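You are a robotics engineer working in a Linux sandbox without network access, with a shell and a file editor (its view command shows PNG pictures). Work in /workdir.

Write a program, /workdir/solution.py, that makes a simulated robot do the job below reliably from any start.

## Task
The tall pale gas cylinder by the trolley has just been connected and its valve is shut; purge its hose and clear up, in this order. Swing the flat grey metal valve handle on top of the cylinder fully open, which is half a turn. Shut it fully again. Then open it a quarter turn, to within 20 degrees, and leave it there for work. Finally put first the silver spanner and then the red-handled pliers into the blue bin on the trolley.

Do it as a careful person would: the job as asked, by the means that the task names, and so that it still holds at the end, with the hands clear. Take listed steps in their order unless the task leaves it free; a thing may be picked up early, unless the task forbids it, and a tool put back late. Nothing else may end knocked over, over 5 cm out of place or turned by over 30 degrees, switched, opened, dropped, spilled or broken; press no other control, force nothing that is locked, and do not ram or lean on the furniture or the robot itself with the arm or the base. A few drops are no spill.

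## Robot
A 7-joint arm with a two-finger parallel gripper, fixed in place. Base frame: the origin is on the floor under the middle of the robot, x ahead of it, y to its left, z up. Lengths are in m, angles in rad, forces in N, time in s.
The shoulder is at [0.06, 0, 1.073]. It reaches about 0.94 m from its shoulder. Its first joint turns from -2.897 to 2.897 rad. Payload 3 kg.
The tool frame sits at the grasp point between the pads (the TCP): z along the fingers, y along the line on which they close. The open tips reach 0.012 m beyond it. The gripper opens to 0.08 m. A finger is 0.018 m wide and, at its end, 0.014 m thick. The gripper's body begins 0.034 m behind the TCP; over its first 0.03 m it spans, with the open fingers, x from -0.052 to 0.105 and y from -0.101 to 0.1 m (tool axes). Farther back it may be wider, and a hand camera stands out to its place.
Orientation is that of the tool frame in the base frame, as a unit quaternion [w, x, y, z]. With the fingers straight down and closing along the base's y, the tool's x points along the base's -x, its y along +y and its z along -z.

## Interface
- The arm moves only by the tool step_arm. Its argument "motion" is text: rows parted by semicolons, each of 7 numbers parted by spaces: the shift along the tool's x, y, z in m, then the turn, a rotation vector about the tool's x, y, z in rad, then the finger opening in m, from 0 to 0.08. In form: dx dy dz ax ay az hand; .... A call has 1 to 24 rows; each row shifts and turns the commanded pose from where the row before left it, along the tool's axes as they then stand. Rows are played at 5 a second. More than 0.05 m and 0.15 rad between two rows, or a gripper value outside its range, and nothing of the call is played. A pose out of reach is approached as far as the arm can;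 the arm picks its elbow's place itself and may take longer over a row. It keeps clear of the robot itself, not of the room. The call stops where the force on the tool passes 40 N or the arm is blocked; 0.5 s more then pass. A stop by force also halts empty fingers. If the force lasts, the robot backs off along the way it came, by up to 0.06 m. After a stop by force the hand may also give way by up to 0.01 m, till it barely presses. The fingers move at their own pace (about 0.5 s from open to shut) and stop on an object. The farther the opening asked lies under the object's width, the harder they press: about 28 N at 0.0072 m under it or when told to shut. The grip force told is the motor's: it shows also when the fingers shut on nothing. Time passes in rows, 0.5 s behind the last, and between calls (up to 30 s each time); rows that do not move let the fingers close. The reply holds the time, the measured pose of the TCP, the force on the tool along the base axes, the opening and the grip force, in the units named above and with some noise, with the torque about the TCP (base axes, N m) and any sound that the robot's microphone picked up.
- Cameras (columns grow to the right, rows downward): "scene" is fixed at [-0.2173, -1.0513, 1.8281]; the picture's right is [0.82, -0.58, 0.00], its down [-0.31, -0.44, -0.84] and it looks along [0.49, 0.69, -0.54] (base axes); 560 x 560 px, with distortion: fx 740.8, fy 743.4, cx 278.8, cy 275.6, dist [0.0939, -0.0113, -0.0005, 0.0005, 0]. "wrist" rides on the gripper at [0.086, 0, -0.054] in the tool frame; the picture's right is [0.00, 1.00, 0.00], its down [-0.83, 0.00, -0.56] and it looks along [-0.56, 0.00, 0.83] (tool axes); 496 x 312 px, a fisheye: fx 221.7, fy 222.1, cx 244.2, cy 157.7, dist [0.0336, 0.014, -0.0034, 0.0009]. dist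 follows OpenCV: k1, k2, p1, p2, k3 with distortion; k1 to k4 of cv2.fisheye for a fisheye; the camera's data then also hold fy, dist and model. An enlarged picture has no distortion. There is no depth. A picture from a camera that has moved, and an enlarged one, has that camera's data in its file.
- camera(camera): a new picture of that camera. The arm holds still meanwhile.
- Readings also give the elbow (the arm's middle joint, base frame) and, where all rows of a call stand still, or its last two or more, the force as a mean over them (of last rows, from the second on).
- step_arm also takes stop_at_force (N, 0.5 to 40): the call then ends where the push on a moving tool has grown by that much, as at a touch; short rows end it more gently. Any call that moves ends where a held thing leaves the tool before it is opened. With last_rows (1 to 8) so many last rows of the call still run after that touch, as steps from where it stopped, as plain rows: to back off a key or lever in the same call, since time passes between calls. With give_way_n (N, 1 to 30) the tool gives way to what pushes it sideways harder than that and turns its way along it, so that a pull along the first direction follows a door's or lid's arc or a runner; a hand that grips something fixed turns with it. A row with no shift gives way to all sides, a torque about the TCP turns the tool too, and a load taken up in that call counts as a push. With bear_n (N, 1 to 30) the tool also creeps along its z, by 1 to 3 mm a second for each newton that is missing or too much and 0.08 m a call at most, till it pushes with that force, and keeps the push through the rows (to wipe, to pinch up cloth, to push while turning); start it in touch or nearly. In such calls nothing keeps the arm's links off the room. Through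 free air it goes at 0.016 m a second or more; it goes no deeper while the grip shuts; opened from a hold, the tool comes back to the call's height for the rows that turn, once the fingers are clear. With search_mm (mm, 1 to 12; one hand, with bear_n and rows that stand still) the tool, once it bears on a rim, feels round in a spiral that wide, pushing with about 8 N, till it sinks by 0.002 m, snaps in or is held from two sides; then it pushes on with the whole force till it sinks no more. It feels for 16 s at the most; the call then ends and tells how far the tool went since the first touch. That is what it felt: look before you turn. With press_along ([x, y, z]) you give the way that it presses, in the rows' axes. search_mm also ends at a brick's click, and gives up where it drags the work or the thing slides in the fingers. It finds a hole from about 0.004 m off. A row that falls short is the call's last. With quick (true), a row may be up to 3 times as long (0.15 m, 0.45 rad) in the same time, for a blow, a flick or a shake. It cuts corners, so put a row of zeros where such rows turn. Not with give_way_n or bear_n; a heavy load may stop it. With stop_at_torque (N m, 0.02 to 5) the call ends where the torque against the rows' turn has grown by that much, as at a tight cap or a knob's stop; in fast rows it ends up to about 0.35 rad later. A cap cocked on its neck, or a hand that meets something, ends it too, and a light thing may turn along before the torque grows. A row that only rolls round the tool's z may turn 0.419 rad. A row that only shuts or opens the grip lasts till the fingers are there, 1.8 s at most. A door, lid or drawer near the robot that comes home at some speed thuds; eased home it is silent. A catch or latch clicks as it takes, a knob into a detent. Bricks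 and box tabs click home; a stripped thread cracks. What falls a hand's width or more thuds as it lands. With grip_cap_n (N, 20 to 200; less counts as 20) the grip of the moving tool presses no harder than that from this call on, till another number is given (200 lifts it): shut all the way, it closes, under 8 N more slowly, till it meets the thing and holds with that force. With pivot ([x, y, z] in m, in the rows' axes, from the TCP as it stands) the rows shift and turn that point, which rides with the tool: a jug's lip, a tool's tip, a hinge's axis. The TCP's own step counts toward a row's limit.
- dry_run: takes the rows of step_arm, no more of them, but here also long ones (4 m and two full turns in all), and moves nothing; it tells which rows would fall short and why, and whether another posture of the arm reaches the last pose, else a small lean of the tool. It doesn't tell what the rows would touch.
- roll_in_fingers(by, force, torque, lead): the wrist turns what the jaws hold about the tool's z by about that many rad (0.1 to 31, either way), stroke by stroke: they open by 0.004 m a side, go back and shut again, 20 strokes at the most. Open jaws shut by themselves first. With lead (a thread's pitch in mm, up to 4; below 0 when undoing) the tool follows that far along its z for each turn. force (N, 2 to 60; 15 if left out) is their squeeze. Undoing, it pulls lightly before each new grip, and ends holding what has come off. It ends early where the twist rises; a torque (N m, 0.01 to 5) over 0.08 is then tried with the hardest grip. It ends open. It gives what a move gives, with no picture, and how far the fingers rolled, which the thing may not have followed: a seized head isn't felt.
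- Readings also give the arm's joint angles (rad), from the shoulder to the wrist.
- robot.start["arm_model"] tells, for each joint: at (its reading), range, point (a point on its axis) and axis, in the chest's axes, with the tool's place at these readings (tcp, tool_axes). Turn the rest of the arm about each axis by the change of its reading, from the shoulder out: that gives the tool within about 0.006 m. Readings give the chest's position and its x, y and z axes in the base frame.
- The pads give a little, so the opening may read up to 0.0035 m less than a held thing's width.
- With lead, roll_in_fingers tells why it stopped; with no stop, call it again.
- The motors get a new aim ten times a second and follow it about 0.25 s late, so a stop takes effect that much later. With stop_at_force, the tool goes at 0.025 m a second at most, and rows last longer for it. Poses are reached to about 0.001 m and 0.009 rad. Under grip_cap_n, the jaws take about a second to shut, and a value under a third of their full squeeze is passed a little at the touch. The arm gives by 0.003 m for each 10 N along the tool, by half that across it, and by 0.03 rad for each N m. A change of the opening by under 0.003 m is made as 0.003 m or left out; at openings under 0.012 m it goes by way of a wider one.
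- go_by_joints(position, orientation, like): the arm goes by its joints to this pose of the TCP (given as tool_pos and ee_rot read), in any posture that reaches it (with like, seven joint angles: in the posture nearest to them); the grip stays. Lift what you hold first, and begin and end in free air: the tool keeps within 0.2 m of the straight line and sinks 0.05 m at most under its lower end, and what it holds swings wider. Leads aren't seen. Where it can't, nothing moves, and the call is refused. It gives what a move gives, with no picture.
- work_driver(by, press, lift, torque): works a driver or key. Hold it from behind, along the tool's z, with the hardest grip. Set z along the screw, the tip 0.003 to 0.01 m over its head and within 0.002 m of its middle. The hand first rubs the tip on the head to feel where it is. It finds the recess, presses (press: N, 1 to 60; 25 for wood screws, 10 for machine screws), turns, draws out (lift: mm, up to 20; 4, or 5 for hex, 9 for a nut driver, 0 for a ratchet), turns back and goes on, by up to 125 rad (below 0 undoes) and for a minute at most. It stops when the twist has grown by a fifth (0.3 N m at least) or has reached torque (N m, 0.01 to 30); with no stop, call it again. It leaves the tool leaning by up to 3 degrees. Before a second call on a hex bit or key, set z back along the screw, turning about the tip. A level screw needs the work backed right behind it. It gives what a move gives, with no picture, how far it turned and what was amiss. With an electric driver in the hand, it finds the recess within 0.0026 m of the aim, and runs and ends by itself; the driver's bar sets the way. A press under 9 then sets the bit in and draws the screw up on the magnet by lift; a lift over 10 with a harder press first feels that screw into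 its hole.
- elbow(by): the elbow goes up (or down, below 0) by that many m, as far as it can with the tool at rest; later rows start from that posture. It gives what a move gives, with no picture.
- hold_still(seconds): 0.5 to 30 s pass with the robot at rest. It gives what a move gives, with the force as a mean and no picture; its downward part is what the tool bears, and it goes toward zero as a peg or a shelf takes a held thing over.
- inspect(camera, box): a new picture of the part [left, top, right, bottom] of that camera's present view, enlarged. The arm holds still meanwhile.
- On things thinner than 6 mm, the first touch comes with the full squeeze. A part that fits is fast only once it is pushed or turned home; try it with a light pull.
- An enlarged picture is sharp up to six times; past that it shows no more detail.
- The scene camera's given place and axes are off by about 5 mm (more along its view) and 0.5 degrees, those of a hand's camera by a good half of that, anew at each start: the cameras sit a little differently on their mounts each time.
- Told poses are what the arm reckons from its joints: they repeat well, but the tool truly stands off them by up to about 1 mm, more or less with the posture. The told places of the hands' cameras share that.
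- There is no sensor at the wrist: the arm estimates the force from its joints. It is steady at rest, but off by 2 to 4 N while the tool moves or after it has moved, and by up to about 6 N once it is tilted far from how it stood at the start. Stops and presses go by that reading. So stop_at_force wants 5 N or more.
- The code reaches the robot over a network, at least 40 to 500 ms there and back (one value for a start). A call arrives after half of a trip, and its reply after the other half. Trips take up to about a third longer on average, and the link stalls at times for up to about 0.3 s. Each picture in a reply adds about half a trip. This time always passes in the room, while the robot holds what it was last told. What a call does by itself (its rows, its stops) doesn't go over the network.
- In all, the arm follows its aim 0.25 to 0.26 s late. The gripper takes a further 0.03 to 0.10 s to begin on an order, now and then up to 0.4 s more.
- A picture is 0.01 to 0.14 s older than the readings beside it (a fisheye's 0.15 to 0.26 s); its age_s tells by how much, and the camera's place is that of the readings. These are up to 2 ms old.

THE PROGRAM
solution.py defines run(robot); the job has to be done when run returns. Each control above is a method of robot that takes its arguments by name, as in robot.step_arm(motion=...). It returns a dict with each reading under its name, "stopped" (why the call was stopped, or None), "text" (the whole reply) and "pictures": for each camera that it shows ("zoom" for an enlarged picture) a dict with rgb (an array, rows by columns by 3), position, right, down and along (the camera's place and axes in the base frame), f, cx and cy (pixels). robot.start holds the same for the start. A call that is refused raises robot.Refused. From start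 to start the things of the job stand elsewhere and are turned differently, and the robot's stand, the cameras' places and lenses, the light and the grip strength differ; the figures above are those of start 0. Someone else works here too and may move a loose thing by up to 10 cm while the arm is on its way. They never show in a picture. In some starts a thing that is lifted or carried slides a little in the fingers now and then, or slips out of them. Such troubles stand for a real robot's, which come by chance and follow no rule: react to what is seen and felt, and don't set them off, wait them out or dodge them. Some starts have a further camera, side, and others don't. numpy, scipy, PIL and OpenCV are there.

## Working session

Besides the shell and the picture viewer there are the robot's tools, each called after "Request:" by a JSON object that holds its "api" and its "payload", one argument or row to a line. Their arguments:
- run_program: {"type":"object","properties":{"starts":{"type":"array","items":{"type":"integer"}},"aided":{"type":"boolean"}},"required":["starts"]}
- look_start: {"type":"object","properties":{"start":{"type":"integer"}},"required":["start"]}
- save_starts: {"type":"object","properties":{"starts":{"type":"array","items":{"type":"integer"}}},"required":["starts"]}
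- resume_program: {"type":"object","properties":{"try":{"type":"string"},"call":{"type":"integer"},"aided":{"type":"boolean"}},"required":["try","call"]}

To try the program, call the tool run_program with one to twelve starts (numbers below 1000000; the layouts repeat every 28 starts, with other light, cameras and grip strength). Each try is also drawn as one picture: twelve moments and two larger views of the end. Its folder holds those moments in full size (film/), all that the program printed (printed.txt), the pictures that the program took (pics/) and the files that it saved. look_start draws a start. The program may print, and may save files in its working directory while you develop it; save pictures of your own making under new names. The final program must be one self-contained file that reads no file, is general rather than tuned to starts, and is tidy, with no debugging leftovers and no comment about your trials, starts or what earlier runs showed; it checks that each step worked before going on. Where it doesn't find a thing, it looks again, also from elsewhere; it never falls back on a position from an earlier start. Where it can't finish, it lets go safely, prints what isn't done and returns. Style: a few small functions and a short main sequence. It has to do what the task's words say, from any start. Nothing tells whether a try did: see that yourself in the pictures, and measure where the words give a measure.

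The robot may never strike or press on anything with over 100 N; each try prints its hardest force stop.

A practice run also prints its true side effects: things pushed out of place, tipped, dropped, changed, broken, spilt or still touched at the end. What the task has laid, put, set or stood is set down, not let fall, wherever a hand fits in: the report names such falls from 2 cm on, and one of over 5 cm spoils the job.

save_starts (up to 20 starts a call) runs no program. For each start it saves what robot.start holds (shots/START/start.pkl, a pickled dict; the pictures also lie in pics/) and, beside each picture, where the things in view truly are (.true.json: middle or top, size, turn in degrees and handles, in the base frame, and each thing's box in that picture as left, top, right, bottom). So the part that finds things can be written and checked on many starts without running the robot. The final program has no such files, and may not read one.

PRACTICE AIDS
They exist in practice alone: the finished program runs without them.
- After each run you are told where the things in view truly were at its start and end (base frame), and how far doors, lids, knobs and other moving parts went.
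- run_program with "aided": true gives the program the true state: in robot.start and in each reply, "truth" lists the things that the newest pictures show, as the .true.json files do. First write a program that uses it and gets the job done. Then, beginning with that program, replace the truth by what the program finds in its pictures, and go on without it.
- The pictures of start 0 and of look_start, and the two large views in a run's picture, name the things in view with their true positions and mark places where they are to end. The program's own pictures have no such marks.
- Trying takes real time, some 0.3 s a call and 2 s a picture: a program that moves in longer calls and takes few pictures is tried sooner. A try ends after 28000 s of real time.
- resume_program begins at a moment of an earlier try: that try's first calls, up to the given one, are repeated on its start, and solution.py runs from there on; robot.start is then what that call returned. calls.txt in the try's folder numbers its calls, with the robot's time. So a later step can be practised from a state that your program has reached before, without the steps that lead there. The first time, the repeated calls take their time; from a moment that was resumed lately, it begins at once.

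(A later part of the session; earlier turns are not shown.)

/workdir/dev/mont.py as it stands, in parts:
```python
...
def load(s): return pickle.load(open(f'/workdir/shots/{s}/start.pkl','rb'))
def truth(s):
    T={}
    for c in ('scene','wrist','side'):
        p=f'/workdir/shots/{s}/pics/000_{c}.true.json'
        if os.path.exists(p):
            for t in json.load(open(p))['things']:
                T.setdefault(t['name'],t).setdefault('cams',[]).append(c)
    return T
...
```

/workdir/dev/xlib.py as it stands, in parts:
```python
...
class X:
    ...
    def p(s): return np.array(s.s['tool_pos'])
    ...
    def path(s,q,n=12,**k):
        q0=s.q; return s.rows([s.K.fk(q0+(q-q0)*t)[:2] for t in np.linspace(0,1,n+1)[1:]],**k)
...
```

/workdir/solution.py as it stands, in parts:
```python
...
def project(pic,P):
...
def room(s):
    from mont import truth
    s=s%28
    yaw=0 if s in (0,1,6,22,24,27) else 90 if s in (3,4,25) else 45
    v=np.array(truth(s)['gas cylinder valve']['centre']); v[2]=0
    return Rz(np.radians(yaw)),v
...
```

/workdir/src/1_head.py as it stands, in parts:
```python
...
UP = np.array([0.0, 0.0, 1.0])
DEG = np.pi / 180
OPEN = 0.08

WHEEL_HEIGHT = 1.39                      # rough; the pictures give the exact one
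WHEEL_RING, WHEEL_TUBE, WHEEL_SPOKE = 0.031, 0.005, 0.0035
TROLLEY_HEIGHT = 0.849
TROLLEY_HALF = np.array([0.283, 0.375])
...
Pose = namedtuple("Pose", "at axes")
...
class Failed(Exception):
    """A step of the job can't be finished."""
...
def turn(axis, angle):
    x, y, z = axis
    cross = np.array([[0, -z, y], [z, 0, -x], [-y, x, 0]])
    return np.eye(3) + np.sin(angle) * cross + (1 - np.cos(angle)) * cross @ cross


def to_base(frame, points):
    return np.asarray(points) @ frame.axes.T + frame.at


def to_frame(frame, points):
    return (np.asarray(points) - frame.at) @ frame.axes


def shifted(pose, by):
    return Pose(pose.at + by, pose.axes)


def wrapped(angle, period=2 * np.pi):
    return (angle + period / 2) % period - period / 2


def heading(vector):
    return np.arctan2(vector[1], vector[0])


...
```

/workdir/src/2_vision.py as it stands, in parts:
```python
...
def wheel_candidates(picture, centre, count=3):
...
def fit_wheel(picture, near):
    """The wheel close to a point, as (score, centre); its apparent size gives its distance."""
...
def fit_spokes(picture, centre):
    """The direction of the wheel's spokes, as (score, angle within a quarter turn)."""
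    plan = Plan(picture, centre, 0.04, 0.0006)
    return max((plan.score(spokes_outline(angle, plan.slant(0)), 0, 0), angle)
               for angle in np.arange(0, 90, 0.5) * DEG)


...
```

```bash
cd /workdir && cat dev/kin.py dev/xlib.py dev/cam.py dev/mont.py dev/mk.sh dev/pk.py; cat dev/x6.py
```

```text
import numpy as np
from scipy.spatial.transform import Rotation as Rot
def rot(axis,a):
    x,y,z=axis; K=np.array([[0,-z,y],[z,0,-x],[-y,x,0]])
    return np.eye(3)+np.sin(a)*K+(1-np.cos(a))*K@K
class Kin:
    def __init__(s,start):
        m=start['arm_model']; C=np.array(start['chest axes']).T; c=np.array(start['chest position'])
        s.at=np.array(m['at']); s.lo,s.hi=np.array(m['range']).T
        s.pt=np.array(m['point'])@C.T+c; s.ax=np.array(m['axis'])@C.T; s.ax/=np.linalg.norm(s.ax,axis=1,keepdims=True)
        s.tcp=C@np.array(m['tcp'])+c; s.R=Rot.from_matrix(C@np.array(m['tool_axes']).T).as_matrix()
    def fk(s,q):
        R=np.eye(3);t=np.zeros(3);P=[];A=[]
        for i in range(7):
            p=R@s.pt[i]+t;a=R@s.ax[i];P.append(p);A.append(a)
            r=rot(a,q[i]-s.at[i]);R=r@R;t=r@(t-p)+p
        return R@s.tcp+t,R@s.R,np.array(P),np.array(A)
    def jac(s,q):
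        p,R,P,A=s.fk(q); return np.vstack([np.cross(A,p-P).T,A.T])
    def ik(s,pos,Rt,q,n=60):
        q=np.array(q,float)
        for _ in range(n):
            p,R,P,A=s.fk(q); e=np.r_[pos-p,.3*Rot.from_matrix(Rt@R.T).as_rotvec()]
            if np.linalg.norm(e)<2e-4: return q,True
            J=np.vstack([np.cross(A,p-P).T,.3*A.T])
            for _ in range(3):
                d=J.T@np.linalg.solve(J@J.T+1e-4*np.eye(6),e)
                bad=((q<=s.lo)&(d<0))|((q>=s.hi)&(d>0))
                if not bad.any(): break
                J[:,bad]=0
            q=np.clip(q+d*min(1,.3/(abs(d).max()+1e-9)),s.lo,s.hi)
        return q,False
def side_pose(az,tilt):
    z=np.array([np.cos(az)*np.cos(tilt),np.sin(az)*np.cos(tilt),-np.sin(tilt)])
    y=np.array([np.sin(az),-np.cos(az),0]); return np.column_stack([np.cross(y,z),y,z])
import pickle, os
np.set_printoptions(precision=4,suppress=True,linewidth=200)
def quatR(q): return Rot.from_quat(q,scalar_first=True).as_matrix()
class X:
    def __init__(s,robot):
        s.r=robot; s.K=Kin(robot.start); s.s=robot.start; s.hand=.08; s.n=0; s.T={}; s.up(robot.start); s.cp,s.cR=s.p,s.R
    def up(s,r):
        if 'tool_pos' in r: s.s=r
        for t in r.get('truth',[]): s.T[t['name']]=t
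        return r
    @property
    def p(s): return np.array(s.s['tool_pos'])
    @property
    def R(s): return quatR(s.s['ee_rot'])
    @property
    def q(s): return np.array(s.s['joint angles'])
    def show(s,l=''):
        r=s.s; print(l,'t',r['t'],'p',r['tool_pos'],'F',r['wrist_force'],'T',r['wrist_torque'],'w',r['grip_width'],r['grasp_force'],'q',r['joint angles'],r['stopped'])
    def joints(s,q):
        p,R=s.K.fk(q)[:2]
        r=s.up(s.r.go_by_joints(position=p.tolist(),orientation=Rot.from_matrix(R).as_quat(scalar_first=True).tolist(),like=list(map(float,q))))
        s.cp,s.cR=p,R
        return r
    def path(s,q,n=12,**k):
        q0=s.q; return s.rows([s.K.fk(q0+(q-q0)*t)[:2] for t in np.linspace(0,1,n+1)[1:]],**k)
    def rows(s,poses,hand=None,dry=False,**k):
        if hand is not None: s.hand=hand
        out=[];p,R=s.cp,s.cR
        for p2,R2 in poses:
            d=p2-p;w=Rot.from_matrix(R.T@R2).as_rotvec(); n=int(max(np.linalg.norm(d)/.04,np.linalg.norm(w)/.12))+1
            for i in range(n):
                out.append(' '.join('%.5f'%v for v in [*(R.T@d/n),*(w/n),s.hand])); R=R@Rot.from_rotvec(w/n).as_matrix()
            p=p2
        for i in range(0,len(out),24):
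            if dry: print(s.r.dry_run(motion=';'.join(out[i:i+24])))
            r=s.up(s.r.step_arm(motion=';'.join(out[i:i+24]),**k))
            if r['stopped']: p,R=s.p,s.R; s.show('STOP'); break
        s.cp,s.cR=p,R
        return r
    def keep(s,pic,name):
        pickle.dump(pic,open(f'{s.n:02d}_{name}.pkl','wb')); s.n+=1; return pic
    def cam(s,c): return s.keep(s.up(s.r.camera(camera=c))['pictures'][c],c)
    def zoom(s,c,pic,P,rad):
        u=project(pic,P); h=pic['f']*rad/np.linalg.norm(P-pic['position'])
        H,W=pic['rgb'].shape[:2]
        return s.keep(s.up(s.r.inspect(camera=c,box=[int(max(0,u[0]-h)),int(max(0,u[1]-h)),int(min(W,u[0]+h)),int(min(H,u[1]+h))]))['pictures']['zoom'],'zoom'+c)
import numpy as np, cv2
def project(pic,P):
    P=np.asarray(P,float)-pic['position']
    x,y,z=P@np.asarray(pic['right']),P@np.asarray(pic['down']),P@np.asarray(pic['along'])
    k=pic.get('dist'); m=pic.get('model')
    if m=='fisheye':
        r=np.hypot(x,y)+1e-12; t=np.arctan2(r,z)
        s=t*(1+k[0]*t**2+k[1]*t**4+k[2]*t**6+k[3]*t**8)/r
        u,v=x*s,y*s
    else:
        z=np.where(z>1e-3,z,1e-3); u,v=x/z,y/z
        if k is not None:
            r2=np.minimum(u*u+v*v,6); s=1+k[0]*r2+k[1]*r2**2+k[4]*r2**3
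            u,v=u*s+2*k[2]*u*v+k[3]*(r2+2*u*u),v*s+k[2]*(r2+2*v*v)+2*k[3]*u*v
    return np.stack([pic['cx']+pic['f']*u,pic['cy']+pic.get('fy',pic['f'])*v],-1)
def ray(pic,px):
    px=np.asarray(px,float).reshape(-1,1,2)
    K=np.array([[pic['f'],0,pic['cx']],[0,pic.get('fy',pic['f']),pic['cy']],[0,0,1]])
    if pic.get('model')=='fisheye': n=cv2.fisheye.undistortPoints(px,K,np.asarray(pic['dist'],float))
    else: n=cv2.undistortPoints(px,K,np.asarray(pic.get('dist',np.zeros(5)),float))
    n=n.reshape(-1,2)
    d=n[:,:1]*np.asarray(pic['right'])+n[:,1:]*np.asarray(pic['down'])+np.asarray(pic['along'])
    return d/np.linalg.norm(d,axis=1,keepdims=True)
def Rz(a): return np.array([[np.cos(a),-np.sin(a),0],[np.sin(a),np.cos(a),0],[0,0,1]])
def room(s):
    from mont import truth
    s=s%28
    yaw=0 if s in (0,1,6,22,24,27) else 90 if s in (3,4,25) else 45
    v=np.array(truth(s)['gas cylinder valve']['centre']); v[2]=0
    return Rz(np.radians(yaw)),v
def inroom(pic,s):
    R,v=room(s); p=dict(pic)
    p['position']=R.T@(np.asarray(pic['position'])-v)
    for k in ('right','down','along'): p[k]=R.T@np.asarray(pic[k])
    return p
def ortho(pic,x0,x1,y0,y1,z,res):
    X,Y=np.meshgrid(np.arange(x0,x1,res),np.arange(y1,y0,-res))
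    uv=project(pic,np.stack([X,Y,np.full_like(X,z)],-1)).astype(np.float32)
    return cv2.remap(pic['rgb'],uv[...,0],uv[...,1],cv2.INTER_LINEAR)
def tri(obs):
    A=np.zeros((3,3));b=np.zeros(3)
    for pic,px in obs:
        d=ray(pic,px)[0];M=np.eye(3)-np.outer(d,d);A+=M;b+=M@pic['position']
    return np.linalg.solve(A,b)
def onz(pic,px,z):
    d=ray(pic,px); return pic['position']+d*((z-pic['position'][2])/d[:,2:])
import pickle, cv2, numpy as np, json, sys, os
def load(s): return pickle.load(open(f'/workdir/shots/{s}/start.pkl','rb'))
def truth(s):
    T={}
    for c in ('scene','wrist','side'):
        p=f'/workdir/shots/{s}/pics/000_{c}.true.json'
        if os.path.exists(p):
            for t in json.load(open(p))['things']:
                T.setdefault(t['name'],t).setdefault('cams',[]).append(c)
    return T
def montage(ims,cols,labels=None):
    h=max(i.shape[0] for i in ims); w=max(i.shape[1] for i in ims)
    rows=(len(ims)+cols-1)//cols
    M=np.zeros((rows*h,cols*w,3),np.uint8)
    for k,i in enumerate(ims):
        if i.ndim==2: i=np.dstack([i]*3)
        i=np.ascontiguousarray(i).copy()
        if labels: 
            cv2.putText(i,str(labels[k]),(4,18),0,0.6,(0,0,0),3); cv2.putText(i,str(labels[k]),(4,18),0,0.6,(255,255,0),1)
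        M[k//cols*h:k//cols*h+i.shape[0],k%cols*w:k%cols*w+i.shape[1]]=i
    return M
def save(n,im): cv2.imwrite(n,im[...,::-1])
if __name__=='__main__':
    for s in range(40):
        d=load(s);T=truth(s)
        print(s,'tool',d['tool_pos'],'chest',d['chest position'],'scene',d['pictures']['scene']['position'], 'side',d['pictures'].get('side',{}).get('position'))
        for n,t in T.items(): print('    ',n,t['centre'],t.get('size'),t.get('yaw'),t.get('foot_top_z'),t.get('shut_open'),t.get('axis'),t['cams'])
    for a in range(0,28,12):
        ss=list(range(a,min(a+12,36)))
        save(f'dev/scene{a}.png',montage([load(s)['pictures']['scene']['rgb'] for s in ss],4,ss))
cd /workdir/dev; cat cam.py kin.py xlib.py $1 > ../solution.py
import sys,glob,pickle; sys.path.insert(0,'/workdir/dev')
from mont import *
fs=sorted(glob.glob(sys.argv[1]+'/*.pkl'))
if len(sys.argv)>3: fs=[fs[int(i)] for i in sys.argv[3].split(',')]
ims=[pickle.load(open(f,'rb'))['rgb'] for f in fs]
ims=[cv2.resize(i,None,fx=500/max(i.shape),fy=500/max(i.shape),interpolation=cv2.INTER_AREA) for i in ims]
save('/workdir/dev/m.png',montage(ims,int(sys.argv[2]),[f.split('/')[-1][:-4] for f in fs]))
def down(yaw,pitch=0):
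    # tool x along yaw; pitch>0 swings the fingers toward +x (camera rises)
    x=np.array([np.cos(yaw),np.sin(yaw),0]); z=np.array([0,0,-1.])
    x,z=x*np.cos(pitch)-z*np.sin(pitch),z*np.cos(pitch)+x*np.sin(pitch)
    return np.column_stack([x,np.cross(z,x),z])
UP=np.array([0,0,1.])
def br(t): return {k:t[k] for k in ('centre','yaw','tilt','foot_top_z')}
def run(robot):
    x=X(robot); T=dict(x.T)
    b=np.array(T['parts bin']['centre']); b[2]=.849; byaw=np.radians(T['parts bin']['yaw'])
    cam=robot.start['pictures']['scene']
    def seed(p,R):
        az=np.arctan2(p[1],p[0]-.06); y=np.arctan2(-R[1,0],-R[0,0]); q7=(az-y+.785+np.pi)%(2*np.pi)-np.pi-.785
        return x.K.ik(p,R,[az,0,0,2,0,1.1,q7])
    for n,off,slot in (('spanner',(-.055,0,0),.035),('pliers',(-.055,.010,0),-.035)):
        yaw=np.radians(T[n]['yaw'])
        if n=='spanner' and T[n]['yaw']<-100: yaw+=np.pi
        pitch=np.radians(20); slope=np.radians(41)
        c=np.array(T[n]['centre'])+Rz(yaw)@off; c[2]=.849+.012*np.cos(pitch)+.009*np.sin(pitch)+.001
        R=down(yaw+np.pi,-pitch); sg=1
        if not seed(c,R)[1] or (n=='pliers' and T[n]['yaw']==121): sg=-1; pitch=np.radians(33); R=down(yaw,pitch)
        if n=='pliers' and T[n]['yaw']==121: sg=1; pitch=0; R=down(yaw+np.pi,0)
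        x.joints(seed(c+.25*UP,R)[0]); x.show('hover')
        x.rows([(c+.012*UP,R)],hand=.075 if n=='pliers' else .04)
        x.rows([(c+h*UP,R) for h in np.arange(.0105,-.005,-.0015)],stop_at_force=6)
        c=x.p+.001*UP
        x.rows([(c,R)]); x.rows([(c,R)]*3,hand=0); x.show('shut')
        if n=='spanner':
            x.rows([(c+.045*UP,R)]); x.rows([(x.cp,R)]*4,hand=.04); x.rows([(c+.27*UP,R)]); continue
        x.rows([(c+.03*UP,R)]);x.rows([(c+.27*UP,R)]); x.cam('wrist'); print(br(x.T[n]))
        best=[]
        for y2 in (byaw,byaw+np.pi):
            d=np.array([np.cos(y2),np.sin(y2),0]); R=down(y2+np.pi,slope-pitch) if sg>0 else down(y2,pitch-slope)
            p=b+Rz(byaw)[:,1]*slot+d*(.065-.144*np.cos(slope))+UP*(.007+.144*np.sin(slope))-.007*R[:,2]
            q,ok=seed(p+.15*UP,R)
            if ok and seed(p,R)[1]: best.append((abs(q[6]+.785),p,R,q))
        _,p,R,q=min(best,key=lambda t:t[0])
        x.joints(q); x.cam('wrist'); print(br(x.T[n]))
        x.rows([(p+.034*UP-.004*R[:,0]*[1,1,0],R)]); x.show('touch'); print(p); x.cam('wrist'); print(br(x.T[n]))
        r=x.rows([(x.cp,x.cR)]*3,hand=.07 if n=='pliers' else .03); x.cam('wrist'); print(br(x.T[n]))
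        x.rows([(p-.03*R[:,2],R),(p+.2*UP,R)]); x.up(robot.hold_still(seconds=3)); x.zoom('scene',cam,b+.1*UP,.2); print(br(x.T[n]))
```

View /workdir/start0/pics/000_scene.png

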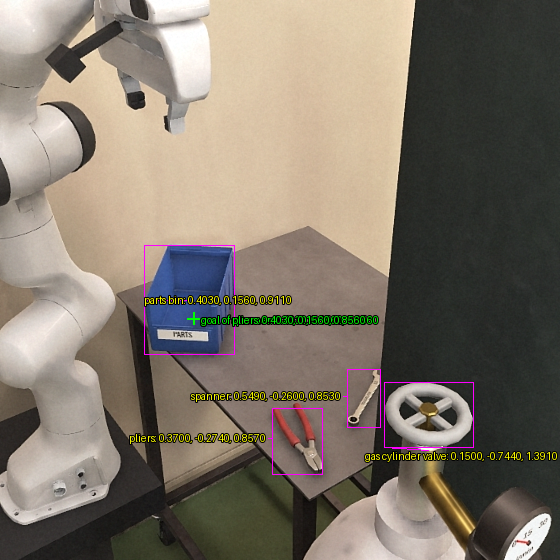

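View /workdir/start0/pics/000_wrist.png

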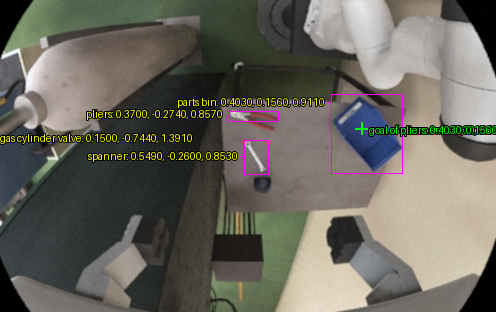

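```bash
cd /workdir && ls runs/009_start7 runs/009_start7/pics && cat runs/009_start7/calls.txt | cut -c1-160 && cat runs/009_start7/pics/*wrist.json | head -50; cat dev/fit.py | head -60; python3 - <<'E'
import sys; sys.path.insert(0,'dev')
from mont import *; from cam import *
for s in range(28):
    d=load(s);T=truth(s); sh=np.array([.06,0])
    az=lambda p:np.degrees(np.arctan2(p[1],p[0]-.06)); r=lambda p:np.hypot(p[1],p[0]-.06)
    print(s,'tool %.0f'%az(d['tool_pos']),' '.join('%s %.0f/%.2f'%(n[:6],az(T[n]['centre']),r(T[n]['centre'])) for n in ('gas cylinder valve','parts bin','spanner','pliers')),d['joint angles'],d['chest position'][2], list(T)[4:])
E
```

```text
runs/009_start7:
00_wrist.pkl
01_wrist.pkl
02_wrist.pkl
03_wrist.pkl
04_zoomscene.pkl
calls.txt
film
film.png
pics
printed.txt
solution.py

runs/009_start7/pics:
000_scene.json
000_scene.png
000_side.json
000_side.png
000_wrist.json
000_wrist.png
020_wrist.json
020_wrist.png
023_wrist.json
023_wrist.png
025_wrist.json
025_wrist.png
027_wrist.json
027_wrist.png
031_zoom.json
031_zoom.png
1 3.1 s go_by_joints
2 5.0 s step_arm
3 7.9 s step_arm
4 8.7 s step_arm
5 10.2 s step_arm
6 11.2 s step_arm
7 12.8 s step_arm
8 14.8 s step_arm
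9 21.1 s go_by_joints
10 22.9 s step_arm
11 25.9 s step_arm
12 26.8 s step_arm
13 28.2 s step_arm
14 29.1 s step_arm
15 30.9 s step_arm
16 31.0 s camera
17 33.2 s go_by_joints
18 33.4 s camera
19 34.7 s step_arm
20 34.8 s camera
21 36.3 s step_arm
22 36.5 s camera
23 38.4 s step_arm
24 42.0 s hold_still
25 42.1 s inspect
{"position": [0.2342, 0.1011, 1.5839], "right": [0.0006, 1.0, 0.0013], "down": [0.8273, -0.0012, 0.5618], "along": [0.5618, 0.0008, -0.8273], "f": 221.7, "cx": 244.2, "cy": 157.7, "fy": 222.1, "dist": [0.0336, 0.014, -0.0034, 0.0009], "model": "fisheye", "age_s": 0.203}{"position": [0.6223, 0.1583, 1.1559], "right": [-0.4071, -0.9133, -0.0002], "down": [-0.5309, 0.2365, 0.8137], "along": [-0.7432, 0.3314, -0.5812], "f": 221.7, "cx": 244.2, "cy": 157.7, "fy": 222.1, "dist": [0.0336, 0.014, -0.0034, 0.0009], "model": "fisheye", "age_s": 0.183}{"position": [0.4141, 0.4465, 1.1885], "right": [0.2407, -0.9706, -0.0036], "down": [-0.9449, -0.2352, 0.2281], "along": [-0.2222, -0.0515, -0.9737], "f": 221.7, "cx": 244.2, "cy": 157.7, "fy": 222.1, "dist": [0.0336, 0.014, -0.0034, 0.0009], "model": "fisheye", "age_s": 0.186}{"position": [0.4102, 0.4456, 1.0724], "right": [0.2403, -0.9707, -0.0031], "down": [-0.9451, -0.2347, 0.2274], "along": [-0.2214, -0.0518, -0.9738], "f": 221.7, "cx": 244.2, "cy": 157.7, "fy": 222.1, "dist": [0.0336, 0.014, -0.0034, 0.0009], "model": "fisheye", "age_s": 0.198}{"position": [0.4101, 0.4456, 1.0725], "right": [0.2402, -0.9707, -0.0029], "down": [-0.9451, -0.2346, 0.2276], "along": [-0.2216, -0.052, -0.9737], "f": 221.7, "cx": 244.2, "cy": 157.7, "fy": 222.1, "dist": [0.0336, 0.014, -0.0034, 0.0009], "model": "fisheye", "age_s": 0.188}import sys; sys.path.insert(0,'dev')
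import numpy as np
from scipy.optimize import differential_evolution, minimize
from scipy.spatial.transform import Rotation as Rot
np.set_printoptions(precision=3,suppress=True,linewidth=200)
def box(lo,hi,st=.006):
    g=[np.linspace(a,b,int((b-a)/st)+2) for a,b in zip(lo,hi)]
    P=np.stack(np.meshgrid(*g,indexing='ij'),-1).reshape(-1,3)
    return P[(np.isclose(P,lo)|np.isclose(P,hi)).sum(1)>=2]
cam=box([-.012]*3,[.012]*3)@Rot.from_euler('y',-34,degrees=True).as_matrix().T+[.093,0,-.067]
a=np.linspace(0,2*np.pi,24,endpoint=False)
l7=np.array([[.045*np.cos(t),.045*np.sin(t),z] for t in a for z in np.arange(-.107,-.22,-.012)])
def hand(w): return np.vstack([box([-.019,-.101,-.1],[.019,.101,-.034]),box([-.052,-.017,-.084],[-.029,.017,-.047]),cam,l7,box([-.009,-w/2-.014,-.012],[.009,w/2+.014,.012]),box([-.01,-w/2-.026,-.034],[.01,w/2+.026,-.02]),np.linspace([.03,0,-.09],[.08,0,-.07],8),box([-.017,-.085,-.125],[.017,.085,-.1])])
# bin: x across, y along, low end at -y
B=np.array([[[-.075,-.1175,0],[-.072,.1175,.125]],[[.072,-.1175,0],[.075,.1175,.125]],[[-.075,.1145,0],[.075,.1175,.125]],[[-.075,.102,.108],[.075,.1175,.125]],[[-.075,-.1175,0],[.075,-.1145,.07]],[[-.075,-.1175,0],[-.063,-.1145,.125]],[[.063,-.1175,0],[.075,-.1145,.125]],[[-1,-1,-1],[1,1,.003]]])
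def dist(P,B=B):
    q=abs(P[:,None]-B.mean(1))-(B[:,1]-B[:,0])/2
    return (np.linalg.norm(np.maximum(q,0),axis=-1)+np.minimum(q.max(-1),0)).min(1)
def orient(yaw,roll,pitch):
    return Rot.from_euler('ZXY',[yaw,180+roll,pitch],degrees=True).as_matrix()
def evalu(v,H,L,g,hw):
    R=orient(*v[3:6]);p=v[:3];d=dist(H@R.T+p)
    u=R@[np.cos(np.radians(v[6])),0,np.sin(np.radians(v[6]))]
    c=p+.007*R[:,2]; tip=c+u*(L-g); mid=c+u*(L/2-g)
    h=u*[1,1,0];h/=np.linalg.norm(h);n=np.array([-h[1],h[0],0])
    E=np.array([tip+n*hw[0],tip-n*hw[0],tip-h*L+n*hw[1],tip-h*L-n*hw[1]])
    out=np.maximum(abs(E[:,:2])-[.070,.112],0).sum()+max(0,.012-tip[2])
    return d,out,mid[2]-.008,tip,R
if __name__=='__main__':
  name=sys.argv[1]
  w,g,hw={'s':(.024,.033,(.012,.006)),'p':(.066,.02,(.006,.026))}[name]
  H=hand(w)
  for m in (.005,.009):
    res=[]
    for seed in range(6):
        def f(v):
            d,out,fall,_,_=evalu(v,H,.177,g,hw); return fall+3*out+np.maximum(m-d,0).sum()*2
        yb=[(-.11,-.03),(-.04,.04),(.03,.11)][seed%3]
        r=differential_evolution(f,[(-.06,.06),yb,(.015,.1),(-180,180),(0,70),(-50,50),(-45,55) if seed<3 else (125,225)],seed=seed,popsize=10,maxiter=160,tol=1e-3,polish=False)
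        d,out,fall,tip,R=evalu(r.x,H,.177,g,hw); print(name,m,r.x,'clear %.4f out %.4f fall %.3f'%(d.min(),out,fall),tip,'z',R[:,2],flush=True)
0 tool -76 gas cy -83/0.75 parts  24/0.38 spanne -28/0.55 pliers -41/0.41 [-1.033, -0.173, -0.213, 0.909, -0.056, 2.398, -1.286] 1.0731 []
1 tool -37 gas cy -87/0.84 parts  -11/0.49 spanne -38/0.65 pliers -45/0.46 [-0.077, -0.291, -0.326, 1.011, -0.136, 2.402, -0.492] 1.073 []
2 tool 29 gas cy -40/0.60 parts  68/0.64 spanne 44/0.54 pliers 36/0.47 [0.398, -0.278, 0.066, 1.026, 0.028, 2.391, 0.482] 1.0729 []
3 tool 98 gas cy 8/0.74 parts  88/0.69 spanne 62/0.52 pliers 93/0.32 [0.99, -0.094, 0.609, 0.798, 0.082, 2.423, 1.651] 1.0729 []
4 tool 97 gas cy 17/0.87 parts  77/0.59 spanne 54/0.61 pliers 51/0.46 [1.257, -0.087, 0.367, 0.806, 0.049, 2.417, 1.656] 1.073 []
5 tool 4 gas cy -33/0.77 parts  47/0.54 spanne 13/0.38 pliers 17/0.59 [-0.072, -0.295, 0.082, 1.044, 0.038, 2.395, 0.035] 1.073 []
6 tool -58 gas cy -84/0.85 parts  -2/0.41 spanne -40/0.54 pliers -52/0.49 [-0.923, -0.222, -0.063, 0.97, -0.021, 2.391, -1.0] 1.073 []
7 tool 21 gas cy -36/0.71 parts  62/0.52 spanne 21/0.37 pliers 29/0.48 [0.302, -0.284, 0.04, 1.033, 0.017, 2.393, 0.354] 1.073 []
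8 tool 47 gas cy -36/0.71 parts  61/0.73 spanne 22/0.69 pliers 54/0.43 [0.822, -0.248, 0.003, 0.998, 0.0, 2.391, 0.827] 1.0729 []
9 tool 59 gas cy -36/0.71 parts  67/0.49 spanne 26/0.57 pliers 14/0.46 [0.738, -0.225, 0.195, 0.967, 0.063, 2.393, 0.977] 1.073 []
10 tool 19 gas cy -41/0.75 parts  56/0.58 spanne -1/0.43 pliers 20/0.41 [0.332, -0.286, 0.005, 1.035, 0.002, 2.393, 0.337] 1.0729 []
11 tool 58 gas cy -37/0.76 parts  51/0.69 spanne 23/0.64 pliers 44/0.49 [0.841, -0.223, 0.113, 0.972, 0.038, 2.393, 0.979] 1.0731 []
12 tool 29 gas cy -33/0.77 parts  66/0.49 spanne 5/0.51 pliers 19/0.34 [0.393, -0.279, 0.063, 1.03, 0.024, 2.393, 0.469] 1.0731 []
13 tool 32 gas cy -37/0.76 parts  42/0.64 spanne 19/0.68 pliers 10/0.48 [0.557, -0.274, 0.0, 1.025, 0.0, 2.393, 0.557] 1.073 []
14 tool 66 gas cy -40/0.70 parts  63/0.60 spanne 17/0.59 pliers 29/0.48 [0.838, -0.206, 0.216, 0.946, 0.065, 2.395, 1.096] 1.0729 []
15 tool 40 gas cy -36/0.71 parts  75/0.57 spanne 19/0.42 pliers 6/0.32 [0.654, -0.262, 0.024, 1.012, 0.009, 2.391, 0.684] 1.073 []
16 tool -33 gas cy -33/0.77 parts  56/0.33 spanne 7/0.54 pliers -1/0.38 [-0.099, -0.291, -0.272, 1.019, -0.115, 2.398, -0.447] 1.073 []
17 tool -11 gas cy -37/0.76 parts  50/0.65 spanne 14/0.65 pliers 19/0.41 [-0.101, -0.293, -0.054, 1.04, -0.023, 2.395, -0.169] 1.073 []
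18 tool -32 gas cy -33/0.77 parts  60/0.44 spanne 19/0.56 pliers 16/0.43 [-0.087, -0.291, -0.267, 1.021, -0.113, 2.398, -0.429] 1.073 []
19 tool 39 gas cy -33/0.77 parts  52/0.70 spanne 28/0.65 pliers 22/0.53 [0.569, -0.264, 0.065, 1.012, 0.024, 2.393, 0.649] 1.0729 []
20 tool -24 gas cy -37/0.76 parts  52/0.45 spanne 18/0.49 pliers -7/0.45 [-0.098, -0.293, -0.183, 1.033, -0.08, 2.395, -0.333] 1.0729 []
21 tool 35 gas cy -37/0.76 parts  45/0.72 spanne 19/0.67 pliers 16/0.48 [0.494, -0.271, 0.072, 1.018, 0.028, 2.393, 0.583] 1.073 []
22 tool -55 gas cy -87/0.84 parts  -12/0.57 spanne -59/0.45 pliers -44/0.53 [-0.784, -0.232, -0.112, 0.979, -0.037, 2.393, -0.92] 1.0731 []
23 tool -8 gas cy -44/0.65 parts  73/0.34 spanne 36/0.39 pliers 17/0.32 [-0.138, -0.295, 0.005, 1.045, 0.0, 2.393, -0.136] 1.073 []
24 tool -13 gas cy -84/0.85 parts  6/0.42 spanne -23/0.47 pliers -42/0.54 [-0.155, -0.291, -0.04, 1.04, -0.016, 2.393, -0.204] 1.0728 []
25 tool 104 gas cy 14/0.81 parts  99/0.42 spanne 48/0.49 pliers 67/0.38 [1.838, -0.049, -0.024, 0.763, -0.002, 2.428, 1.813] 1.0729 []
26 tool 15 gas cy -33/0.77 parts  42/0.63 spanne 18/0.62 pliers 21/0.51 [0.213, -0.29, 0.028, 1.038, 0.014, 2.391, 0.246] 1.0731 []
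27 tool -7 gas cy -87/0.84 parts  -8/0.55 spanne -38/0.69 pliers -43/0.53 [-0.073, -0.295, -0.024, 1.045, -0.01, 2.393, -0.103] 1.0728 []
```

```bash
cd /workdir && cat > src/3_arm.py <<'E'


# ---------------------------------------------------------------- the arm

class Chain:
    """The arm's kinematics, from the model that the robot gives."""

    def __init__(self, start):
        model = start["arm_model"]
        chest = Pose(np.array(start["chest position"]), np.array(start["chest axes"]).T)
        self.zero, (self.low, self.high) = np.array(model["at"]), np.array(model["range"]).T
        self.points = to_base(chest, model["point"])
        self.axes = [chest.axes @ axis / np.linalg.norm(axis) for axis in model["axis"]]
        self.tool = Pose(to_base(chest, model["tcp"]), chest.axes @ np.array(model["tool_axes"]).T)
        self.shoulder = self.points[1]

    def bearing(self, point):
        return heading(point - self.shoulder)

    def forward(self, joints):
        """The tool's pose, a point on each joint and each joint's axis."""
        link, points, axes = Pose(np.zeros(3), np.eye(3)), [], []
        for point, axis, angle in zip(self.points, self.axes, joints - self.zero):
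            points.append(to_base(link, point))
            axes.append(link.axes @ axis)
            swing = turn(axes[-1], angle)
            link = Pose(points[-1] + swing @ (link.at - points[-1]), swing @ link.axes)
        return compose(link, self.tool), np.array(points), np.array(axes)

    def inverse(self, pose, joints):
        """The joint angles closest to the given ones that reach the pose, or None."""
        joints = np.clip(joints, self.low, self.high)
        for _ in range(30):
            tool, points, axes = self.forward(joints)
            error = np.append(pose.at - tool.at, 0.3 * rotation_vector(pose.axes @ tool.axes.T))
            if np.linalg.norm(error) < 3e-4:
                return joints
            rates = np.hstack([np.cross(axes, tool.at - points), 0.3 * axes])
            step = rates @ np.linalg.solve(rates.T @ rates + 1e-4 * np.eye(6), error)
            joints = np.clip(joints + step * min(1, 0.3 / np.abs(step).max()), self.low, self.high)
        return None


class Arm:
    """The robot's controls in terms of poses. Moves tell whether they ran to their end."""

    def __init__(self, robot):
        self.robot, self.chain, self.opening = robot, Chain(robot.start), OPEN
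        self._read(robot.start)

    def _read(self, reply):
        axes = Rotation.from_quat(np.roll(reply["ee_rot"], -1)).as_matrix()
        self.pose = Pose(np.array(reply["tool_pos"]), axes)
        self.joints, self.width = np.array(reply["joint angles"]), reply["grip_width"]
        return not reply.get("stopped")

    def _play(self, rows, **options):
        texts = [" ".join(f"{value:.5f}" for value in (*row, self.opening)) for row in rows]
        return all(self._read(self.robot.step_arm(motion="; ".join(texts[i:i + 24]), **options))
                   for i in range(0, len(texts), 24))

    def move(self, *poses, step=0.025, **options):
        rows, here = [], self.pose
        for pose in poses:
            shift, spin = pose.at - here.at, rotation_vector(here.axes.T @ pose.axes)
            count = int(max(np.linalg.norm(shift), 0.3 * np.linalg.norm(spin)) / step) + 1
            for i in range(count):
                axes = here.axes @ Rotation.from_rotvec(spin * i / count).as_matrix()
                rows.append(np.append(shift @ axes, spin) / count)
            here = pose
        return self._play(rows, **options)

    def touch(self, pose):
        """Creep toward a pose and stop at the first contact."""
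        return self.move(pose, step=0.0015, stop_at_force=7)

    def grip(self, opening, **options):
        self.opening = opening
        return self._play(np.zeros((5, 6)), **options)

    def go(self, joints):
        """Take up a posture, in two halves if the robot refuses the whole way."""
        try:
            done = self._go(joints)
        except self.robot.Refused:
            done = self._go((self.joints + joints) / 2) and self._go(joints)
        if not done:
            raise Failed("the arm met something on its way")

    def _go(self, joints):
        pose = self.chain.forward(joints)[0]
        quaternion = np.roll(Rotation.from_matrix(pose.axes).as_quat(), 1)
        return self._read(self.robot.go_by_joints(
            position=pose.at.tolist(), orientation=quaternion.tolist(),
            like=[float(angle) for angle in joints]))

    def look(self):
        self.robot.hold_still(seconds=0.5)
        return self.robot.camera(camera="wrist")["pictures"]["wrist"]

    def zoom(self, picture, point, radius):
        """An enlarged picture of a level disc round a point; the hand has not moved since."""
        rim = arc(0, 0.002, 0, 360)[1] * radius
        pixels = project(picture, point + np.column_stack([rim.real, rim.imag, 0 * rim.real]))
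        size = np.array(picture["rgb"].shape[1::-1])
        low = np.clip(pixels.min(axis=0), 0, size - 40)
        box = np.append(low, np.clip(pixels.max(axis=0), low + 40, size)).astype(int)
        return self.robot.inspect(camera="wrist", box=box.tolist())["pictures"]["zoom"]
E
cat > src/4_valve.py <<'E'


# ---------------------------------------------------------------- the valve

def find_wheel(arm, bearing):
    """Look round from the given bearing for the valve's wheel and return its centre."""
    for aside in (-80, -120, -40, 0, 40, 80, 120):
        if abs(bearing + aside * DEG) < MAST_BEARING:
            arm.go(facing(bearing + aside * DEG))
            picture = arm.look()
            ahead = arm.chain.shoulder + 0.7 * turn(UP, bearing + aside * DEG)[:, 0]
            for near in wheel_candidates(picture, [*ahead[:2], WHEEL_HEIGHT]):
                score, centre = fit_wheel(arm.zoom(picture, near, 0.11), near)
                if score > 0.35:
                    return centre
    raise Failed("the valve's wheel is nowhere to be seen")


class Valve:
    """The wheel, gripped across its rim from the side. Its angle counts from shut, anticlockwise."""

    def __init__(self, arm, centre):
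        self.arm, self.centre, self.angle, self.spokes = arm, centre, 0.0, None
        self.bearing = arm.chain.bearing(centre)
        self.tilt = min(np.arange(5, 41, 5) * DEG, key=self._effort)
        if self._effort(self.tilt) == np.inf:
            raise Failed("the valve is out of reach")

    def _grip_pose(self, swing=0.0, back=0.0, tilt=None):
        axes = hand_axes(self.bearing + swing, np.pi / 2 - (tilt or self.tilt))
        return Pose(self.centre - (0.004 + back) * axes[:, 2], axes)

    def _posture(self, back=0.0, tilt=None):
        stretched = [self.bearing, 0.5, 0, 1.2, 0, 0.3, -np.pi]
        return self.arm.chain.inverse(self._grip_pose(0, back, tilt), stretched)

    def _effort(self, tilt):
        """How far the joints have to go for a generous half stroke with the hand so tilted."""
        middle = self._posture(tilt=tilt)
        if middle is None:
            return np.inf
        end = self.arm.chain.inverse(self._grip_pose(0.6 * STROKE, -0.003, tilt), middle)
        return np.inf if end is None else np.linalg.norm(end - middle)

    def _read_spokes(self):
        for _ in range(3):
            score, spokes = fit_spokes(self.arm.look(), self.centre)
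            if score > 0.2:
                return spokes
        raise Failed("the wheel's spokes can't be made out")

    def approach(self):
        arm = self.arm
        arm.go(self._posture(back=0.16))
        for back in (0.13, 0.06):
            arm.move(self._grip_pose(back=back))
            score, self.centre = fit_wheel(arm.zoom(arm.look(), self.centre, 0.07), self.centre)
            if score < 0.3:
                raise Failed("the wheel isn't where it seemed to be")
        if not arm.move(self._grip_pose(), step=0.003, stop_at_force=15):
            raise Failed("the fingers don't get round the wheel")
        self.spokes = self._read_spokes()

    def leave(self):
        self.arm.move(self._grip_pose())
        self.arm.move(self._grip_pose(back=0.16))
        self.arm.go(facing(self.bearing))

    def stroke(self, by):
        """Grip, swing the hand round the stem and let go. Returns how far the wheel followed."""
        arm = self.arm
        arm.move(self._grip_pose(-by / 2))
        before = arm.pose
        arm.grip(0.0, give_way_n=5)
        if abs(arm.width - 2 * (WHEEL_RING + WHEEL_TUBE)) > 0.008:
            raise Failed("the fingers have no hold on the wheel")
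        self.centre = self.centre + to_frame(before, arm.pose.at)[1] * before.axes[:, 1]
        arm.move(self._grip_pose(by / 2), step=0.015)
        arm.grip(OPEN)
        spokes = self._read_spokes()
        followed = by / 2 + wrapped(spokes - self.spokes - by / 2, np.pi / 2)
        self.angle, self.spokes = self.angle + followed, spokes
        return followed

    def turn_to(self, angle):
        for _ in range(12):
            left = angle - self.angle
            if abs(left) < 4 * DEG:
                return
            self.stroke(left / np.ceil(abs(left) / STROKE))
        raise Failed(f"the valve stays {self.angle / DEG:.0f} degrees open")

    def turn_to_stop(self, angle):
        """Turn nearly to the given end, then nudge on until the wheel no longer follows."""
        nudge = np.sign(angle - self.angle) * NUDGE
        self.turn_to(angle - nudge)
        for _ in range(6):
            if self.stroke(nudge) / nudge < 0.5 and abs(self.angle - angle) < 8 * DEG:
                return
        raise Failed(f"the valve has no stop at {self.angle / DEG:.0f} degrees")


def purge_hose(arm, bench):
    valve = Valve(arm, find_wheel(arm, bench.bearing))
    valve.approach()
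    valve.turn_to_stop(np.pi)
    valve.turn_to_stop(0.0)
    valve.turn_to(np.pi / 2)
    valve.leave()
E
python3 - <<'E'
import re
s=open('/workdir/src/1_head.py').read()
s=s.replace('''def shifted(pose, by):''','''def compose(frame, pose):
    return Pose(to_base(frame, pose.at), frame.axes @ pose.axes)


def rotation_vector(matrix):
    return Rotation.from_matrix(matrix).as_rotvec()


def hand_axes(camera_side, pitch):
    """Fingers down with the camera toward a heading, then the fingers swung out toward it."""
    return turn(UP, camera_side) @ turn((0, 1, 0), -pitch) @ np.diag([1.0, -1.0, -1.0])


def facing(bearing):
    """A posture drawn in close, with the hand's camera looking out along the bearing."""
    return np.array([bearing, -0.29, 0, 0.6, 0, 1.7, -np.pi])


def overlooking(bearing):
    """A posture drawn in close, with the hand's camera looking down along the bearing."""
    return np.array([bearing, -0.29, 0, 1.04, 0, 2.39, 0])


def shifted(pose, by):''')
s=s.replace("TROLLEY_HEIGHT = 0.849","STROKE, NUDGE = 30 * DEG, 6 * DEG\nTROLLEY_HEIGHT = 0.849").replace("OPEN = 0.08\n","OPEN = 0.08\nMAST_BEARING = 125 * DEG                 # the stand's own mast is behind this\n").replace("0.031, 0.005","0.030, 0.005")
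open('/workdir/src/1_head.py','w').write(s)
E
cat > dev/build.sh <<'E'
#!/bin/sh
# usage: build.sh [extra.py ...]
cd /workdir; cat src/[0-9]_*.py > dev/sol.py; cat dev/sol.py "$@" > solution.py
E
chmod +x dev/build.sh; dev/build.sh; python3 - <<'E'
import sys; sys.path.insert(0,'dev')
from mont import *; from cam import room
from sol import *
np.set_printoptions(precision=2,suppress=True,linewidth=200)
class R: pass
for s in (0,1,2,3,4,5,6,7,14,23,25):
    r=R(); r.start=load(s); a=Arm(r); c=np.array(truth(s)['gas cylinder valve']['centre']); c[2]=1.391
    v=Valve(a,c); Rr,o=room(s)
    print(s,round(v.tilt/DEG),np.array([v._effort(t*DEG) for t in range(5,41,5)]),v._posture(),v._posture(.16))
    for sg in (-1,1):
        q=v._posture()
        for w in np.linspace(0,sg*STROKE/2,8): q=a.chain.inverse(v._grip_pose(w),q)
        print('    ',q,'elbow',Rr.T@(a.chain.forward(q)[1][3]-o))
print(a.chain.forward(facing(0))[0]); print(a.chain.forward(overlooking(0))); print(truth(0))
E
```

```text
0 40 [1.99 1.86 1.79  inf  inf  inf  inf 0.62] [-1.45  0.22 -0.    1.31  0.    0.73 -3.14] [-1.45 -0.09 -0.    1.44 -0.    0.92 -3.14]
     [-1.34  0.24 -0.09  1.27 -0.29  0.8  -2.74] elbow [-0.06  0.59  1.36]
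     [-1.56  0.24  0.09  1.27  0.29  0.8  -3.55] elbow [-0.08  0.59  1.36]
1 30 [1.32 1.19  inf  inf 0.7  0.62  inf  inf] [-1.52  0.62 -0.    0.81 -0.    0.67 -3.14] [-1.52  0.07 -0.    1.41 -0.    0.62 -3.14]
     [-1.39  0.68 -0.21  0.7  -0.19  0.76 -2.77] elbow [-0.01  0.58  1.27]
     [-1.66  0.68  0.21  0.7   0.19  0.76 -3.51] elbow [-0.05  0.58  1.27]
2 20 [1.87 1.55 1.41 1.27  inf  inf  inf  inf] [-0.69 -0.31 -0.    2.13 -0.    0.09 -3.14] [-0.69 -0.77 -0.    2.35 -0.    0.34 -3.14]
     [-1.3  -0.36  0.51  2.1  -0.39  0.17 -2.54] elbow [0.   0.62 1.39]
     [ 0.01 -0.38 -0.59  2.11  0.27  0.16 -3.65] elbow [-0.13  0.61  1.39]
3 40 [2.13 1.93  inf  inf  inf  inf  inf 0.63] [ 0.14  0.19  0.    1.36 -0.    0.72 -3.14] [ 0.14 -0.12  0.    1.47 -0.    0.92 -3.14]
     [ 0.24  0.21 -0.08  1.32 -0.3   0.79 -2.73] elbow [-0.07  0.59  1.37]
     [ 0.03  0.21  0.08  1.32  0.3   0.79 -3.56] elbow [-0.09  0.59  1.37]
4 5 [1.22  inf  inf  inf  inf  inf  inf  inf] [ 0.29  0.69 -0.    0.95 -0.    0.02 -3.14] [ 0.29  0.07 -0.    1.84  0.   -0.24 -3.14]
     [ 0.68  0.78 -0.76  0.93 -0.05  0.12 -2.59] elbow [-0.13  0.59  1.26]
     [-0.12  0.79  0.79  0.93 -0.03  0.12 -3.65] elbow [-0.22  0.56  1.25]
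5 40 [1.8  1.7  1.61  inf  inf  inf  inf 0.59] [-0.58  0.3   0.    1.2   0.    0.77 -3.14] [-0.58 -0.03  0.    1.36  0.    0.94 -3.14]
     [-0.46  0.32 -0.11  1.16 -0.26  0.83 -2.76] elbow [-0.11  0.58  1.35]
     [-0.7   0.32  0.11  1.16  0.26  0.83 -3.53] elbow [-0.13  0.57  1.35]
6 25 [1.3  1.17  inf  inf 0.69  inf  inf  inf] [-1.46  0.58  0.    0.92  0.    0.51 -3.14] [-1.46  0.03  0.    1.55  0.    0.43 -3.14]
     [-1.29  0.63 -0.27  0.85 -0.22  0.6  -2.72] elbow [-0.04  0.6   1.28]
     [-1.64  0.63  0.27  0.85  0.22  0.6  -3.56] elbow [-0.09  0.59  1.28]
7 10 [2.82 2.21  inf  inf  inf  inf  inf  inf] [-0.64  0.04  0.    1.85  0.   -0.15 -3.14] [-0.63 -0.45 -0.    2.3   0.   -0.1  -3.14]
     [ 0.53  0.1  -1.3   1.69 -1.24  0.12 -1.78] elbow [-0.07  0.61  1.39]
     [-2.03  0.38  1.59  1.83  0.12 -0.07 -3.65] elbow [-0.19  0.59  1.37]
14 5 [2.64  inf  inf  inf  inf  inf  inf  inf] [-0.7   0.05  0.    1.89 -0.   -0.28 -3.14] [-0.7  -0.44 -0.    2.37  0.   -0.27 -3.14]Traceback (most recent call last):
  File "<stdin>", line 12, in <module>
  File "/workdir/dev/sol.py", line 340, in inverse
    joints = np.clip(joints, self.low, self.high)
    return _wrapfunc(a, 'clip', a_min, a_max, out=out, **kwargs)
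    return _wrapit(obj, method, *args, **kwds)
    result = getattr(arr, method)(*args, **kwds)
    return um.clip(a, min, max, out=out, **kwargs)
           ~~~~~~~^^^^^^^^^^^^^^^^^^^^^^^^^^^^^^^^
TypeError: '>=' not supported between instances of 'NoneType' and 'float'
```

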